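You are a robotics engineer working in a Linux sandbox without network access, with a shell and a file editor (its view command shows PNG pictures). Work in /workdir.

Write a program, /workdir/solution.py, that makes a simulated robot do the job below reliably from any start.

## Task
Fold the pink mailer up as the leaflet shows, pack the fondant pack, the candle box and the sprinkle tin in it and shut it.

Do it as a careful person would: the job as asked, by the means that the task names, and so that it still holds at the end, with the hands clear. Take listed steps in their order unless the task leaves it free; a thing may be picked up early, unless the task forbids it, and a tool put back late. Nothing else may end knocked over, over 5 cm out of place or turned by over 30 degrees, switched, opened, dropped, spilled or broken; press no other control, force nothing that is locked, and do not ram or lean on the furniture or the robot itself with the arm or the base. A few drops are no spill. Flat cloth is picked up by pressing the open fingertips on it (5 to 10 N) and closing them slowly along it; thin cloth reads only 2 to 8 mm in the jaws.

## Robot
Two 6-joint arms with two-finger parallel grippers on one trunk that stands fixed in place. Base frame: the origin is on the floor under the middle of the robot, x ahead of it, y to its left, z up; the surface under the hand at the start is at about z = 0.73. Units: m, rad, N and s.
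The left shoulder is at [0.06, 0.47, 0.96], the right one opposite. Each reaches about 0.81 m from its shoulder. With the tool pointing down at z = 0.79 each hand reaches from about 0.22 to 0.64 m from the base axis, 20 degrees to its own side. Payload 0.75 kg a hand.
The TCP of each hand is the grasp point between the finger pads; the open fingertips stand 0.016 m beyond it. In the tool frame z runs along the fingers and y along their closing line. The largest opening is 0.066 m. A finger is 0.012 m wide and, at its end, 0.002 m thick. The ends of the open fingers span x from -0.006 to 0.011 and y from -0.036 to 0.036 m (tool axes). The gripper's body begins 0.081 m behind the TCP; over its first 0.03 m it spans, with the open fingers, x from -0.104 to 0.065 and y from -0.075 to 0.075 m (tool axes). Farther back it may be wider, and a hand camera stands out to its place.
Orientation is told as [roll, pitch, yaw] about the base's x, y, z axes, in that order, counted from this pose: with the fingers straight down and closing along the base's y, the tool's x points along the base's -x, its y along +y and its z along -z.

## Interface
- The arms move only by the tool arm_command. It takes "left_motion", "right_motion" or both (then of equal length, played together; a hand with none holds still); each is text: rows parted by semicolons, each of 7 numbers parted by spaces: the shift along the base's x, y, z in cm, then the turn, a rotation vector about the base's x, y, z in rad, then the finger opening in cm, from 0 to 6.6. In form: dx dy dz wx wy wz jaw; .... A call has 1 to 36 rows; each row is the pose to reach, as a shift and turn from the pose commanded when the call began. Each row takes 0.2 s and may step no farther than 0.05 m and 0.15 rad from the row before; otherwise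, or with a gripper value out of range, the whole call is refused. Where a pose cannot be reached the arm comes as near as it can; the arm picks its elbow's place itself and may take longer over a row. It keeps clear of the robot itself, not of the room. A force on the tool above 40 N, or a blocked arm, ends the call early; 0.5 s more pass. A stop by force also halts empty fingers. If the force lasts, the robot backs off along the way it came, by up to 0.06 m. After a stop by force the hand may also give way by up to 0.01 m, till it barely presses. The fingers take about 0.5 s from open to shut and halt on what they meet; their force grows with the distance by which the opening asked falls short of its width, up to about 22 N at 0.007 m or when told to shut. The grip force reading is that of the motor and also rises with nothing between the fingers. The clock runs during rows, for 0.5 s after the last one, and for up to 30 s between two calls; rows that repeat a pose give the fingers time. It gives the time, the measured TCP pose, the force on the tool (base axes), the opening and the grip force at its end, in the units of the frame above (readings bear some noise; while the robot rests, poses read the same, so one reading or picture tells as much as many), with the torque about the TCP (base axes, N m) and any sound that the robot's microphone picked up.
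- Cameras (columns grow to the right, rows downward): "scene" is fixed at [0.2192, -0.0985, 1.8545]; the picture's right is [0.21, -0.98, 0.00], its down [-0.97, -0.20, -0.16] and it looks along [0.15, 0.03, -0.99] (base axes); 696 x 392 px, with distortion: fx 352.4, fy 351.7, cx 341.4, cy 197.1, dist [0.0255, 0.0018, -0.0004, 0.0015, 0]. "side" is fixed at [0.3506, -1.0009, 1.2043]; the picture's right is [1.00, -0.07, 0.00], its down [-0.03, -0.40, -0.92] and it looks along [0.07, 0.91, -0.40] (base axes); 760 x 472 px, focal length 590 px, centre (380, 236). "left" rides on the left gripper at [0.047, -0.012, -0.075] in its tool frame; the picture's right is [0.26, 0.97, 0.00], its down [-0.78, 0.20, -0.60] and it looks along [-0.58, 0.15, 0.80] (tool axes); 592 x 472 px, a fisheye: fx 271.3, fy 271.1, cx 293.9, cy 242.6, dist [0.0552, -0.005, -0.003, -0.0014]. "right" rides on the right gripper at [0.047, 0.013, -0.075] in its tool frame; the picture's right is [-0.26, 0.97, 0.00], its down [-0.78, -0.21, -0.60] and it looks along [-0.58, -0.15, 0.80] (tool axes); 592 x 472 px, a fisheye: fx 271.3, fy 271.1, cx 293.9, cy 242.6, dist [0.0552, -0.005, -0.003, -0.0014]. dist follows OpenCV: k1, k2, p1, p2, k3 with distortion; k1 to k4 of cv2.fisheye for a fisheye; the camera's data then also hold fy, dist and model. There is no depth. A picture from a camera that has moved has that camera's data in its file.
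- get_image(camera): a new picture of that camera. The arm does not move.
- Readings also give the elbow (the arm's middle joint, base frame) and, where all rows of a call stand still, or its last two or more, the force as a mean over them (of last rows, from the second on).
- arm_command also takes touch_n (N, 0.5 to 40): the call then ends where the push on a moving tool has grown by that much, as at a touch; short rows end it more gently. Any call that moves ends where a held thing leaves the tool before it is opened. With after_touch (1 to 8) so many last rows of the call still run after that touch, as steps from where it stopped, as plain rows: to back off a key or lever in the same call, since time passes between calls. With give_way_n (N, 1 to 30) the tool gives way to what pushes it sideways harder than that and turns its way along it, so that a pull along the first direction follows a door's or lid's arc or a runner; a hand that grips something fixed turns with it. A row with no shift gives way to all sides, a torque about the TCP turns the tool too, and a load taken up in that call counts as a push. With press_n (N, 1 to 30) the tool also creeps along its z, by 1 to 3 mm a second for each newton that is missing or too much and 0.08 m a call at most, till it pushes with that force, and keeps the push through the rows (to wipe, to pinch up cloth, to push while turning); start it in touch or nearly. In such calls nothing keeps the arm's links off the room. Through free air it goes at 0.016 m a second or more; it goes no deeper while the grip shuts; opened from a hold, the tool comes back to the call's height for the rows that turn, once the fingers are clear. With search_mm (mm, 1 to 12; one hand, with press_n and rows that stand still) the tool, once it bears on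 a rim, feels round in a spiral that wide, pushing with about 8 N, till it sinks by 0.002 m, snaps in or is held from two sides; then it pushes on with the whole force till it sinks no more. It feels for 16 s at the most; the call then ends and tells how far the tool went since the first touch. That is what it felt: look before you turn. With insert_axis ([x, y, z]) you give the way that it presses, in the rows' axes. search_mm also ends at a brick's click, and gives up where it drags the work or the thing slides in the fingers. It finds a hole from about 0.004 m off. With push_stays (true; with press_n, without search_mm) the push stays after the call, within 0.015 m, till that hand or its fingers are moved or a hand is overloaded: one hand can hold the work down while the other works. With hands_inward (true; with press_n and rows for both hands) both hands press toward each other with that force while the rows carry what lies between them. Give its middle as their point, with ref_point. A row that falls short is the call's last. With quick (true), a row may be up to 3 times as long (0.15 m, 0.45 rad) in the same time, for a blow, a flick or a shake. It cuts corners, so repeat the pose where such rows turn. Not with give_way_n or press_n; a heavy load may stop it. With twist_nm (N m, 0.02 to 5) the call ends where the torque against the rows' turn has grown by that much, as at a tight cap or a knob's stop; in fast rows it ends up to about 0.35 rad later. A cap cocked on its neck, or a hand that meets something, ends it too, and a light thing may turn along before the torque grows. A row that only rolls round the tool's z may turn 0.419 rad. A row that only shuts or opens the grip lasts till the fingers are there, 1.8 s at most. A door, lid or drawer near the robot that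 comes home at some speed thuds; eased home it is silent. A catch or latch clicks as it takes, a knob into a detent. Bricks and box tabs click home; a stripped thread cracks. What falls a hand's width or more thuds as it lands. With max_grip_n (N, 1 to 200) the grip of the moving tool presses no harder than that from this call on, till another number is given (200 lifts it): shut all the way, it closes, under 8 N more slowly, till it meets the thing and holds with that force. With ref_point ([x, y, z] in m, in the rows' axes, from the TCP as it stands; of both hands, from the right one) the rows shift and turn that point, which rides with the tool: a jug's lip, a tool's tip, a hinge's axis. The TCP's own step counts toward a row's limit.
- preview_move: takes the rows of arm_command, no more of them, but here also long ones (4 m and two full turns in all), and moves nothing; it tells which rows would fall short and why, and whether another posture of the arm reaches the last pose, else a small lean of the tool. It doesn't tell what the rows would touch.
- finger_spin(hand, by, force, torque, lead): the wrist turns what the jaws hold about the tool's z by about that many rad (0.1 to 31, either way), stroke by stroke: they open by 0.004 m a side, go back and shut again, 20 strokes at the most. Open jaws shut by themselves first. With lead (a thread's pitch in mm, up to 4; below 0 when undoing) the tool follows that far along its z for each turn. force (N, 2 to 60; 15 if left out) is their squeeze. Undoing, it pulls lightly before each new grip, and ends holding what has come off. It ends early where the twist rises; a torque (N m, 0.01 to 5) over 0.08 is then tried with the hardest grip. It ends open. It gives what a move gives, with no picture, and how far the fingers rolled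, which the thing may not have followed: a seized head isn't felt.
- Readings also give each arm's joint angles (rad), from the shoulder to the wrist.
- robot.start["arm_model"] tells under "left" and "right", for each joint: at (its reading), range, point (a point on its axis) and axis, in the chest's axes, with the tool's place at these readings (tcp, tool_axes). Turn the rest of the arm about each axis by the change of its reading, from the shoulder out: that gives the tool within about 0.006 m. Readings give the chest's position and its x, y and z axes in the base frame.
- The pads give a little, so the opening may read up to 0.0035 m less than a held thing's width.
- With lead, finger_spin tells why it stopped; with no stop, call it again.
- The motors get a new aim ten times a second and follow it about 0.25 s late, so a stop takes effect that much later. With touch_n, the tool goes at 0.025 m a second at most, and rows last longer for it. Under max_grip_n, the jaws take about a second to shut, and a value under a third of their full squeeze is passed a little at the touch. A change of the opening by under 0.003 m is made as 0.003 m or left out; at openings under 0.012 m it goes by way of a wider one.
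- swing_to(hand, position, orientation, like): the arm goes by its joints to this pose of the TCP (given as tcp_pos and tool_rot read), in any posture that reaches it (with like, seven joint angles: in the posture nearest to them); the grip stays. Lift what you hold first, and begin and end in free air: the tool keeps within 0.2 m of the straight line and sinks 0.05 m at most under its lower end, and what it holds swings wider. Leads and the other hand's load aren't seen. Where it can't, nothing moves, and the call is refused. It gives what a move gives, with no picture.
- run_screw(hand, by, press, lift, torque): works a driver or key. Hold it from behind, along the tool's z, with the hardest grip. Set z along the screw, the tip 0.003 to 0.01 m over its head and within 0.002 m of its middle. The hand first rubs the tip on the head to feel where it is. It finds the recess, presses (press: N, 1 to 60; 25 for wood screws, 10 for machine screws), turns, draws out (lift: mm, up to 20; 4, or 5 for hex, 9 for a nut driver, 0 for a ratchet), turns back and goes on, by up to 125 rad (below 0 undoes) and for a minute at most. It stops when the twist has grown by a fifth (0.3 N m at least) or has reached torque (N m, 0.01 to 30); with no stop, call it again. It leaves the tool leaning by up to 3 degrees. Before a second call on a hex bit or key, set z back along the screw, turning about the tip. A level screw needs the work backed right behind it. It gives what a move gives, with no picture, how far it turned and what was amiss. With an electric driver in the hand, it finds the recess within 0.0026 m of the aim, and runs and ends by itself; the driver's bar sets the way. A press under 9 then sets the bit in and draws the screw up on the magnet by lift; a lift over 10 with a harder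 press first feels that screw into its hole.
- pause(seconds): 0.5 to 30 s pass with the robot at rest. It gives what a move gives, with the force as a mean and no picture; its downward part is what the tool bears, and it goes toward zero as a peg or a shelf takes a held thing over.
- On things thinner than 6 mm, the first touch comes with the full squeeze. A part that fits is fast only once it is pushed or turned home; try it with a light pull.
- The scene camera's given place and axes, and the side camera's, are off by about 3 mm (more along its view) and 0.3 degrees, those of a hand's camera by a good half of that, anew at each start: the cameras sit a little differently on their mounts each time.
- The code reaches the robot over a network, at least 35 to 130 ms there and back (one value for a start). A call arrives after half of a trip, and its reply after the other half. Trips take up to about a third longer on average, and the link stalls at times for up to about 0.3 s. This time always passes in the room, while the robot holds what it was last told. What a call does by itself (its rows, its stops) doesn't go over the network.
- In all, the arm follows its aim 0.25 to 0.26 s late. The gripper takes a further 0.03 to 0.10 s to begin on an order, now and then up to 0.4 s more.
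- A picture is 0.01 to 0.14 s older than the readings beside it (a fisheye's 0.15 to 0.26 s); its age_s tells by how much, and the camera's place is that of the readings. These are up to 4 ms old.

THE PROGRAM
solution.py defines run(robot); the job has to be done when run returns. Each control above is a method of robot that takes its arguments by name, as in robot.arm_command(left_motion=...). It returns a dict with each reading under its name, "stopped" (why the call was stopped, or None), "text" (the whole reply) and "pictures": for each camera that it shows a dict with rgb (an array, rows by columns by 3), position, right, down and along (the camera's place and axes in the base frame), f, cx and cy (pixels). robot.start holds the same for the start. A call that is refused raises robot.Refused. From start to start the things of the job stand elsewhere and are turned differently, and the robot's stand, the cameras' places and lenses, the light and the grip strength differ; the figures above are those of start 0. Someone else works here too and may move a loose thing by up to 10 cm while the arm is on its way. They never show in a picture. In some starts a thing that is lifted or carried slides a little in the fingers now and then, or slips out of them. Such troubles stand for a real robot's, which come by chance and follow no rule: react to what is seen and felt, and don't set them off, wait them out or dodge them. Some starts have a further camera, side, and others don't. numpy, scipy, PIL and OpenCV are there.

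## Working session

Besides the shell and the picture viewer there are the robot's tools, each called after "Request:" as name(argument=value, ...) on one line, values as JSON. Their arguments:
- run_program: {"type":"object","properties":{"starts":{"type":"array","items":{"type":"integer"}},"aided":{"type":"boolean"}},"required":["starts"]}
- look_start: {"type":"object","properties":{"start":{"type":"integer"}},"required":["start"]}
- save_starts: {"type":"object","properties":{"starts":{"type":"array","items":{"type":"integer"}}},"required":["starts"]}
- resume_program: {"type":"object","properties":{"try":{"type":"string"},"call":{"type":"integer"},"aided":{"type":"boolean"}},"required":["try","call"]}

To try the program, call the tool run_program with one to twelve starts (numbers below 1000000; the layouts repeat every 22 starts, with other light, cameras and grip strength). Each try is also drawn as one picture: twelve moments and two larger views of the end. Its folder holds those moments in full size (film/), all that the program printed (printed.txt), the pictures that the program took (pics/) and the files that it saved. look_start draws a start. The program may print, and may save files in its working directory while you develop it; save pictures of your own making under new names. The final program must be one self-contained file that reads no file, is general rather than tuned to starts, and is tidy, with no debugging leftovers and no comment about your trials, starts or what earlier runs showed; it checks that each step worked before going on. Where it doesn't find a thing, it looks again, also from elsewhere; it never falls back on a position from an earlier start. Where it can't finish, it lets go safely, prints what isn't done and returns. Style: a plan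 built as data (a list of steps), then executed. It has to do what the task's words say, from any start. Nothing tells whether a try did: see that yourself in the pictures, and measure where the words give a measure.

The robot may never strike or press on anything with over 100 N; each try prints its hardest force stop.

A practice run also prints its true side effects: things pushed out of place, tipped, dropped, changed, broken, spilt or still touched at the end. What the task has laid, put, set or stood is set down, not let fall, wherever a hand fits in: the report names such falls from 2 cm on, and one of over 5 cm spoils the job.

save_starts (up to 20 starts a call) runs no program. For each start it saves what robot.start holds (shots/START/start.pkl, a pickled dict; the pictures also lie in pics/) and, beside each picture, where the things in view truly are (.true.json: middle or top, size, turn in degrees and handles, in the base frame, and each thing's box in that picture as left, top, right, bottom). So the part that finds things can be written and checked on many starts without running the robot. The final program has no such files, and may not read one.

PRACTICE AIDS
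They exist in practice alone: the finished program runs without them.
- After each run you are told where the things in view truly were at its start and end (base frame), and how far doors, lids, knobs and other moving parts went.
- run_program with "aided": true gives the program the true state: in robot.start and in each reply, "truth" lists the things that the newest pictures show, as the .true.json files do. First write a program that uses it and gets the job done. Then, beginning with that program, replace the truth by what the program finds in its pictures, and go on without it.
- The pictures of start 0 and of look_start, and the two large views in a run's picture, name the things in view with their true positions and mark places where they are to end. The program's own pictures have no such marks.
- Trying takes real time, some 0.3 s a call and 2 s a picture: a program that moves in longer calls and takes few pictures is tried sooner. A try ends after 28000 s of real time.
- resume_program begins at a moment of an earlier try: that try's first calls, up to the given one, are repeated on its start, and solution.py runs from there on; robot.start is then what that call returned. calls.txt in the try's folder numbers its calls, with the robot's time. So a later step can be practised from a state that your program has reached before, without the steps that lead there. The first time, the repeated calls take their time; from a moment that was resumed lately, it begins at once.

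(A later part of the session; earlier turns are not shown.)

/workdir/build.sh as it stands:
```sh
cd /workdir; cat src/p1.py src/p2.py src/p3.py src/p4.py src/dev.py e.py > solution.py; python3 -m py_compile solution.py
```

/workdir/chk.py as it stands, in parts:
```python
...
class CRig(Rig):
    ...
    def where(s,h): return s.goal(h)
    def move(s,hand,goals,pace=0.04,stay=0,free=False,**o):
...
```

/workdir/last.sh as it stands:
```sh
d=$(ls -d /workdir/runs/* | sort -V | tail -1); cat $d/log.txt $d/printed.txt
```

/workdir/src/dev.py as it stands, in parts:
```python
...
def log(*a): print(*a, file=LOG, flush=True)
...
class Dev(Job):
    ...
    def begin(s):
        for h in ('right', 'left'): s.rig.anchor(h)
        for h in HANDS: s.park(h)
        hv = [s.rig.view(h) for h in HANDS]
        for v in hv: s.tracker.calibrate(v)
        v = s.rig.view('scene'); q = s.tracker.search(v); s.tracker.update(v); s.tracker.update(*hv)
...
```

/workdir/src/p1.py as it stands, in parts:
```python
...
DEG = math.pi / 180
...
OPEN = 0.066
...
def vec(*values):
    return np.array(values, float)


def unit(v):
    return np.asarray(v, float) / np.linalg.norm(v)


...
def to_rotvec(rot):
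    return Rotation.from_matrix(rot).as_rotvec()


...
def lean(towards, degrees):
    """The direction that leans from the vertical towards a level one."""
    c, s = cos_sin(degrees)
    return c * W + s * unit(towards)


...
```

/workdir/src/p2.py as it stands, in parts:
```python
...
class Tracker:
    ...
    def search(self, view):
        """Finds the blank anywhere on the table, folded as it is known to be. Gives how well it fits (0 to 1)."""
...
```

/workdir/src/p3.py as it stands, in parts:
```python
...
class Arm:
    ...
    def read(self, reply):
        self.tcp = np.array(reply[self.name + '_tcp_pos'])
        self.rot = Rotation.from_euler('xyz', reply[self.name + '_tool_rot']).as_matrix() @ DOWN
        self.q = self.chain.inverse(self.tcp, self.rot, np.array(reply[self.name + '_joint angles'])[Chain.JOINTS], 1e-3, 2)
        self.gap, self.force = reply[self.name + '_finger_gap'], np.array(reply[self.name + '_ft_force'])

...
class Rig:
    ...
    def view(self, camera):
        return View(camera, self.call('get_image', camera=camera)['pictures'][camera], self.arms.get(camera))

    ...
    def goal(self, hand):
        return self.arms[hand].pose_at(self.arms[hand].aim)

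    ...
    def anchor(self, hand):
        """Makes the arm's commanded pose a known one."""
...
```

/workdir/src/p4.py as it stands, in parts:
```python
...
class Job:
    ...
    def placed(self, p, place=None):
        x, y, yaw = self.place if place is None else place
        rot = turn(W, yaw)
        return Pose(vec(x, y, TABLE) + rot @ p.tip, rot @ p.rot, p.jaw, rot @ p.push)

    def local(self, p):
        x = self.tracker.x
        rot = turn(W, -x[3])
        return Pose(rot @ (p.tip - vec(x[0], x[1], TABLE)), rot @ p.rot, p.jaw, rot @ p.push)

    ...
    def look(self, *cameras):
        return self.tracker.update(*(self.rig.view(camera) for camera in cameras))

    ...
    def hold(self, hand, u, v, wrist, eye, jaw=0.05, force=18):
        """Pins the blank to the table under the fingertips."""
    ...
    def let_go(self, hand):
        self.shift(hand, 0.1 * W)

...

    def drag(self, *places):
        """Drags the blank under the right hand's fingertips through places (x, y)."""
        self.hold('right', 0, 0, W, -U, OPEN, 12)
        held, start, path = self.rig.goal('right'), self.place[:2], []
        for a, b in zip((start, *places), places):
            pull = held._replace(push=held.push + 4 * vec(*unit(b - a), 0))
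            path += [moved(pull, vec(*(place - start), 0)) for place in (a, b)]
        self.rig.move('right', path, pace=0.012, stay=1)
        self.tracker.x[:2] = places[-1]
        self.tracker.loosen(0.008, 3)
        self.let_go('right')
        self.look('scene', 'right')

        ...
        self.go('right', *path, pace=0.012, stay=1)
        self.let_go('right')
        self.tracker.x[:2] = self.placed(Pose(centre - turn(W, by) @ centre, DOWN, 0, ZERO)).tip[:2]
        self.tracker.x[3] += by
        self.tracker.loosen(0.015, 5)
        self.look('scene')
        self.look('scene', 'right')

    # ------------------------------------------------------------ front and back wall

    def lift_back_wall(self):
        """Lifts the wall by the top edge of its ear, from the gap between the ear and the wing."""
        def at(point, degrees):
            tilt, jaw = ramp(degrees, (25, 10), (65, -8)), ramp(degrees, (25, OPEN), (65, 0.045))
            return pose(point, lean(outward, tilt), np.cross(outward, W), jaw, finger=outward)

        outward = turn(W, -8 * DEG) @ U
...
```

Request:
run_program(starts=[8], aided=true)

```text
start 8: the program ran to its end; ended at 16 s after 12 calls; force stops 1, the hardest at 40 N; side effects: none; picture: runs/033_start8/film.png
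truly, at the start (base frame, m): pink mailer middle [0.371, -0.272, 0.731], turned -106.0 degrees; fondant pack middle [0.364, 0.128, 0.746], turned 90.0 degrees; pink mailer inside top [0.375, -0.273, 0.733], turned -106.0 degrees; candle box middle [0.274, 0.12, 0.746], turned 99.0 degrees; sprinkle tin middle [0.454, 0.136, 0.746], turned 95.0 degrees; pink mailer front wall middle [0.28, -0.245, 0.731], turned to 0.0 degrees (shut 90.0, open 0.0); pink mailer left outer wall middle [0.408, -0.147, 0.731], turned to -0.0 degrees (shut 90.0, open 0.0); pink mailer left front ear middle [0.314, -0.133, 0.731], turned to -0.0 degrees (shut 90.0, open 0.0); pink mailer left wall top middle [0.419, -0.109, 0.731], turned to 0.0 degrees (shut 90.0, open 0.0); pink mailer back wall middle [0.463, -0.299, 0.731], turned to -0.0 degrees (shut 90.0, open 0.0); pink mailer left back ear middle [0.495, -0.187, 0.731], turned to 0.0 degrees (shut 90.0, open 0.0); pink mailer left inner wall middle [0.431, -0.071, 0.731], turned to 0.0 degrees (shut 90.0, open 0.0); pink mailer right front ear middle [0.248, -0.357, 0.731], turned to -0.0 degrees (shut 90.0, open 0.0); pink mailer right outer wall middle [0.334, -0.396, 0.731], turned to -0.0 degrees (shut 90.0, open 0.0); goods board middle [0.364, 0.128, 0.734], turned 95.0 degrees; pink mailer right back ear middle [0.429, -0.41, 0.731], turned to 0.0 degrees (shut 90.0, open 0.0)
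truly, at the end (base frame, m): pink mailer middle [0.374, -0.268, 0.732], turned -102.0 degrees; fondant pack middle [0.364, 0.128, 0.746], turned 90.0 degrees; pink mailer inside top [0.378, -0.269, 0.733], turned -102.0 degrees; candle box middle [0.274, 0.12, 0.746], turned 99.0 degrees; sprinkle tin middle [0.454, 0.136, 0.746], turned 95.0 degrees; pink mailer tuck flap middle [0.647, -0.326, 0.732], turned to 0.0 degrees (shut 90.0, open 0.0); pink mailer right lid wing middle [0.536, -0.414, 0.732], turned to 0.0 degrees (shut 90.0, open 0.0); pink mailer lid middle [0.559, -0.307, 0.732], turned to -0.0 degrees (shut 90.0, open 0.0); pink mailer right back ear middle [0.442, -0.401, 0.732], turned to 0.0 degrees (shut 90.0, open 0.0); pink mailer back wall middle [0.467, -0.288, 0.732], turned to 0.0 degrees (shut 90.0, open 0.0); pink mailer left lid wing middle [0.582, -0.2, 0.732], turned to 0.0 degrees (shut 90.0, open 0.0); goods board middle [0.364, 0.128, 0.734], turned 95.0 degrees; mailer leaflet middle [0.846, -0.267, 0.863], turned -87.0 degrees; pink mailer left back ear middle [0.49, -0.174, 0.732], turned to 0.0 degrees (shut 90.0, open 0.0); pink mailer right outer wall middle [0.347, -0.395, 0.732], turned to 0.0 degrees (shut 90.0, open 0.0); pink mailer right wall top middle [0.339, -0.434, 0.732], turned to 0.0 degrees (shut 90.0, open 0.0)
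truly, parts that move: pink mailer front wall turns from 90 (shut) to 0 (open) degrees: 0 at the start, 0 to 0 on the way, 0 at the end; pink mailer left outer wall turns from 90 (shut) to 0 (open) degrees: -0 at the start, -0 to -0 on the way, -0 at the end; pink mailer left front ear turns from 90 (shut) to 0 (open) degrees: -0 at the start, -0 to -0 on the way, -0 at the end; pink mailer left wall top turns from 90 (shut) to 0 (open) degrees: 0 at the start, 0 to 0 on the way, 0 at the end; pink mailer back wall turns from 90 (shut) to 0 (open) degrees: -0 at the start, -0 to -0 on the way, 0 at the end; pink mailer left back ear turns from 90 (shut) to 0 (open) degrees: 0 at the start, 0 to 0 on the way, 0 at the end; pink mailer left inner wall turns from 90 (shut) to 0 (open) degrees: 0 at the start, 0 to 0 on the way, 0 at the end; pink mailer right front ear turns from 90 (shut) to 0 (open) degrees: -0 at the start, -0 to -0 on the way, -0 at the end
```

```bash
cd /workdir && sh last.sh | cut -c1-150
```

```text
FAILED the right arm stopped short (stopped in row 7 (right hand): the force on the tool passed its limit at 40 N (the readings are from after the sto
```

```bash
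cd /workdir
python3 - <<'E'
s=open('src/p4.py').read()
a=s.index("    def drag("); b=s.index("    # ------------------------------------------------------------ front and back")
s=s[:a]+'''    def drag(self, place, grip):
        """Drags the blank under the right hand's fingertips to a place (x, y, yaw)."""
        self.hold('right', *grip, OPEN, 12)
        held, start = self.local(self.rig.goal('right')), self.place
        path = [self.placed(held, start + f * (place - start)) for f in np.linspace(0, 1, 9)]
        ways = np.gradient([p.tip for p in path], axis=0)
        self.rig.move('right', [p._replace(push=p.push + 4 * unit(way)) for p, way in zip(path, ways)], pace=0.012, stay=1)
        log('     end', (self.rig.where('right').tip - self.rig.goal('right').tip) * 1000, to_rotvec(self.rig.where('right').rot @ self.rig.goal('right').rot.T) / DEG)
        self.tracker.x[[0, 1, 3]] = place
        self.let_go('right')
        self.tracker.search(self.rig.view('scene'))
        self.look('scene', 'right')

'''+s[b:]
open('src/p4.py','w').write(s)
E
cat > e.py <<'E'
STATE = None
def script(j):
    j.begin(); j.rig.verbose = False
    def test(name, grip, d):
        p0 = j.place; j.drag(p0 + vec(*d) * (1, 1, DEG), grip); log(name, d, '->', (j.place - p0) * (1000, 1000, 1 / DEG))
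    test('base lean v', (0, 0, lean(-V, 25), -V), (.05, .04, 20))
    test('base lean u', (0, 0, lean(-U, 25), -U), (0, .03, 20))
    test('outer lean', (0, -.13, lean(-V, 25), -V), (0, 0, 15))
    test('inner lean', (0, -.21, lean(-V, 25), -V), (0, 0, -15))
    test('inner vert', (0, -.21, W, -V), (0, 0, 15))
    test('inner 12', (0, -.21, lean(-V, 12), -V), (0, 0, -15))
E
sh build.sh
```

```text
(no output)
```

Request:
run_program(starts=[7], aided=true)

```text
start 7: the program ran to its end; ended at 16 s after 12 calls; force stops 1, the hardest at 43 N; side effects: kit box is still touched; picture: runs/034_start7/film.png
truly, at the start (base frame, m): pink mailer middle [0.306, -0.347, 0.731], turned -146.0 degrees; fondant pack middle [0.413, 0.142, 0.746], turned -50.0 degrees; pink mailer inside top [0.308, -0.351, 0.733], turned -146.0 degrees; candle box middle [0.477, 0.206, 0.746], turned -41.0 degrees; sprinkle tin middle [0.35, 0.078, 0.746], turned -45.0 degrees; goods board middle [0.413, 0.142, 0.734], turned -45.0 degrees; pink mailer left outer wall middle [0.414, -0.274, 0.731], turned to -0.0 degrees (shut 90.0, open 0.0); pink mailer back wall middle [0.36, -0.426, 0.731], turned to -0.0 degrees (shut 90.0, open 0.0); pink mailer left back ear middle [0.455, -0.36, 0.731], turned to 0.0 degrees (shut 90.0, open 0.0); pink mailer left wall top middle [0.447, -0.252, 0.731], turned to 0.0 degrees (shut 90.0, open 0.0); pink mailer front wall middle [0.253, -0.269, 0.731], turned to 0.0 degrees (shut 90.0, open 0.0); pink mailer left front ear middle [0.349, -0.204, 0.731], turned to -0.0 degrees (shut 90.0, open 0.0); pink mailer left inner wall middle [0.479, -0.23, 0.731], turned to 0.0 degrees (shut 90.0, open 0.0); pink mailer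 right outer wall middle [0.199, -0.421, 0.731], turned to -0.0 degrees (shut 90.0, open 0.0); pink mailer left lid wing middle [0.503, -0.442, 0.731], turned to 0.0 degrees (shut 90.0, open 0.0); pink mailer lid middle [0.413, -0.504, 0.731], turned to -0.0 degrees (shut 90.0, open 0.0)
truly, at the end (base frame, m): pink mailer middle [0.324, -0.337, 0.731], turned -144.0 degrees; fondant pack middle [0.413, 0.142, 0.746], turned -50.0 degrees; pink mailer inside top [0.326, -0.34, 0.733], turned -144.0 degrees; candle box middle [0.477, 0.206, 0.746], turned -41.0 degrees; sprinkle tin middle [0.35, 0.078, 0.746], turned -45.0 degrees; pink mailer back wall middle [0.38, -0.414, 0.732], turned to 0.0 degrees (shut 90.0, open 0.0); pink mailer front wall middle [0.268, -0.259, 0.732], turned to 0.0 degrees (shut 90.0, open 0.0); pink mailer right outer wall middle [0.219, -0.413, 0.732], turned to 0.0 degrees (shut 90.0, open 0.0); pink mailer left outer wall middle [0.43, -0.261, 0.732], turned to 0.0 degrees (shut 90.0, open 0.0); pink mailer right back ear middle [0.285, -0.481, 0.732], turned to 0.1 degrees (shut 90.0, open 0.0); pink mailer right front ear middle [0.175, -0.328, 0.732], turned to 0.0 degrees (shut 90.0, open 0.0); pink mailer left back ear middle [0.474, -0.345, 0.732], turned to 0.0 degrees (shut 90.0, open 0.0); pink mailer left front ear middle [0.364, -0.192, 0.732], turned to 0.0 degrees (shut 90.0, open 0.0); pink mailer right wall top middle [0.186, -0.436, 0.732], turned to -0.0 degrees (shut 90.0, open 0.0); pink mailer left wall top middle [0.462, -0.237, 0.732], turned to -0.0 degrees (shut 90.0, open 0.0); pink mailer lid middle [0.435, -0.49, 0.732], turned to -0.0 degrees (shut 90.0, open 0.0)
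truly, parts that move: pink mailer left outer wall turns from 90 (shut) to 0 (open) degrees: -0 at the start, -0 to -0 on the way, 0 at the end; pink mailer back wall turns from 90 (shut) to 0 (open) degrees: -0 at the start, -0 to -0 on the way, 0 at the end; pink mailer left back ear turns from 90 (shut) to 0 (open) degrees: 0 at the start, 0 to 0 on the way, 0 at the end; pink mailer left wall top turns from 90 (shut) to 0 (open) degrees: 0 at the start, 0 to 0 on the way, -0 at the end; pink mailer front wall turns from 90 (shut) to 0 (open) degrees: 0 at the start, 0 to 0 on the way, 0 at the end; pink mailer left front ear turns from 90 (shut) to 0 (open) degrees: -0 at the start, -0 to -0 on the way, 0 at the end; pink mailer left inner wall turns from 90 (shut) to 0 (open) degrees: 0 at the start, 0 to 0 on the way, 0 at the end; pink mailer right outer wall turns from 90 (shut) to 0 (open) degrees: -0 at the start, -0 to -0 on the way, 0 at the end
```

```bash
cd /workdir && sh last.sh | cut -c1-150
```

```text
FAILED the right arm stopped short (stopped in row 7 (right hand): the force on the tool passed its limit at 43 N (the readings are from after the sto
```

```bash
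cd /workdir
python3 - <<'E'
s=open('src/p4.py').read()
a=s.index("    def drag("); b=s.index("    # ------------------------------------------------------------ front and back")
s=s[:a]+'''    def drag(self, place, grip, force=6):
        """Drags the blank under the right hand's fingertips to a place (x, y, yaw)."""
        self.hold('right', *grip, OPEN, 4)
        held, start = self.local(self.rig.goal('right')), self.place
        path = [self.placed(held, start + f * (place - start)) for f in np.linspace(0, 1, 9)]
        ways = np.gradient([p.tip for p in path], axis=0)
        self.rig.move('right', [p._replace(push=p.push + 3 * unit(way)) for p, way in zip(path, ways)], pace=0.008, stay=1,
                      press_n=force, insert_axis=[0, 0, -1])
        log('     end', (self.rig.where('right').tip - self.rig.goal('right').tip) * 1000, to_rotvec(self.rig.where('right').rot @ self.rig.goal('right').rot.T) / DEG, self.rig.arms['right'].force)
        self.tracker.x[[0, 1, 3]] = place
        self.let_go('right')
        self.rig.anchor('right')
        self.tracker.search(self.rig.view('scene'))
        self.look('scene', 'right')

'''+s[b:]
open('src/p4.py','w').write(s)
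E
sh build.sh
```

```text
(no output)
```

Request:
run_program(starts=[7], aided=true)

```text
start 7: the program ran to its end; ended at 40 s after 30 calls; force stops 0; side effects: none; picture: runs/035_start7/film.png
truly, at the start (base frame, m): pink mailer middle [0.306, -0.347, 0.731], turned -146.0 degrees; fondant pack middle [0.413, 0.142, 0.746], turned -50.0 degrees; pink mailer inside top [0.308, -0.351, 0.733], turned -146.0 degrees; candle box middle [0.477, 0.206, 0.746], turned -41.0 degrees; sprinkle tin middle [0.35, 0.078, 0.746], turned -45.0 degrees; goods board middle [0.413, 0.142, 0.734], turned -45.0 degrees; pink mailer left outer wall middle [0.414, -0.274, 0.731], turned to -0.0 degrees (shut 90.0, open 0.0); pink mailer back wall middle [0.36, -0.426, 0.731], turned to -0.0 degrees (shut 90.0, open 0.0); pink mailer left back ear middle [0.455, -0.36, 0.731], turned to 0.0 degrees (shut 90.0, open 0.0); pink mailer left wall top middle [0.447, -0.252, 0.731], turned to 0.0 degrees (shut 90.0, open 0.0); pink mailer front wall middle [0.253, -0.269, 0.731], turned to 0.0 degrees (shut 90.0, open 0.0); pink mailer left front ear middle [0.349, -0.204, 0.731], turned to -0.0 degrees (shut 90.0, open 0.0); pink mailer left inner wall middle [0.479, -0.23, 0.731], turned to 0.0 degrees (shut 90.0, open 0.0); pink mailer right outer wall middle [0.199, -0.421, 0.731], turned to -0.0 degrees (shut 90.0, open 0.0); pink mailer left lid wing middle [0.503, -0.442, 0.731], turned to 0.0 degrees (shut 90.0, open 0.0); pink mailer lid middle [0.413, -0.504, 0.731], turned to -0.0 degrees (shut 90.0, open 0.0)
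truly, at the end (base frame, m): pink mailer middle [0.355, -0.298, 0.732], turned -143.0 degrees; fondant pack middle [0.413, 0.142, 0.746], turned -50.0 degrees; pink mailer inside top [0.358, -0.301, 0.733], turned -143.0 degrees; candle box middle [0.477, 0.206, 0.746], turned -41.0 degrees; sprinkle tin middle [0.35, 0.078, 0.746], turned -45.0 degrees; pink mailer right outer wall middle [0.251, -0.376, 0.732], turned to 0.0 degrees (shut 90.0, open 0.0); pink mailer right wall top middle [0.22, -0.4, 0.732], turned to -0.0 degrees (shut 90.0, open 0.0); pink mailer right inner wall middle [0.188, -0.423, 0.732], turned to 0.0 degrees (shut 90.0, open 0.0); pink mailer right front ear middle [0.206, -0.292, 0.732], turned to 0.0 degrees (shut 90.0, open 0.0); pink mailer right back ear middle [0.319, -0.443, 0.732], turned to 0.0 degrees (shut 90.0, open 0.0); pink mailer front wall middle [0.298, -0.221, 0.732], turned to 0.0 degrees (shut 90.0, open 0.0); pink mailer back wall middle [0.413, -0.374, 0.732], turned to -0.0 degrees (shut 90.0, open 0.0); pink mailer right lid wing middle [0.382, -0.515, 0.732], turned to 0.0 degrees (shut 90.0, open 0.0); pink mailer lid middle [0.469, -0.449, 0.732], turned to -0.0 degrees (shut 90.0, open 0.0); goods board middle [0.413, 0.142, 0.734], turned -45.0 degrees; pink mailer left outer wall middle [0.46, -0.22, 0.732], turned to 0.0 degrees (shut 90.0, open 0.0)
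truly, parts that move: pink mailer left outer wall turns from 90 (shut) to 0 (open) degrees: -0 at the start, -0 to -0 on the way, 0 at the end; pink mailer back wall turns from 90 (shut) to 0 (open) degrees: -0 at the start, -0 to -0 on the way, -0 at the end; pink mailer left back ear turns from 90 (shut) to 0 (open) degrees: 0 at the start, 0 to 0 on the way, 0 at the end; pink mailer left wall top turns from 90 (shut) to 0 (open) degrees: 0 at the start, 0 to 0 on the way, 0 at the end; pink mailer front wall turns from 90 (shut) to 0 (open) degrees: 0 at the start, 0 to 0 on the way, 0 at the end; pink mailer left front ear turns from 90 (shut) to 0 (open) degrees: -0 at the start, -0 to -0 on the way, 0 at the end; pink mailer left inner wall turns from 90 (shut) to 0 (open) degrees: 0 at the start, 0 to 0 on the way, 0 at the end; pink mailer right outer wall turns from 90 (shut) to 0 (open) degrees: -0 at the start, -0 to -0 on the way, 0 at the end
```

```bash
cd /workdir && sh last.sh | cut -c1-150
```

```text
     end [2.2 0.1 0.4] [ 0.2  0.2 -0.3] [-6.1 -2.4  6.5]
base lean v (0.05, 0.04, 20) -> [40.7 27.9  0.4]
     end [ 1.9  0.2 -0.3] [ 0.2 -0.1  0.4] [ 3.1 -0.9  3.7]
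base lean u (0, 0.03, 20) -> [ 7.  22.3  2.1]
FAILED the right arm stopped short (out of reach) ['    return self.rig.move(hand, [self.placed(p) for p in poses], **options)', '  File "solution.py"
```

```bash
cd /workdir; wc -l src/*.py dev.py e.py; cat build.sh last.sh
```

```text
   79 src/dev.py
  223 src/p1.py
  218 src/p2.py
  156 src/p3.py
  231 src/p4.py
   11 e.py
  918 total
cd /workdir; cat src/p1.py src/p2.py src/p3.py src/p4.py src/dev.py e.py > solution.py; python3 -m py_compile solution.py
d=$(ls -d /workdir/runs/* | sort -V | tail -1); cat $d/log.txt $d/printed.txtwc: dev.py: No such file or directory
```

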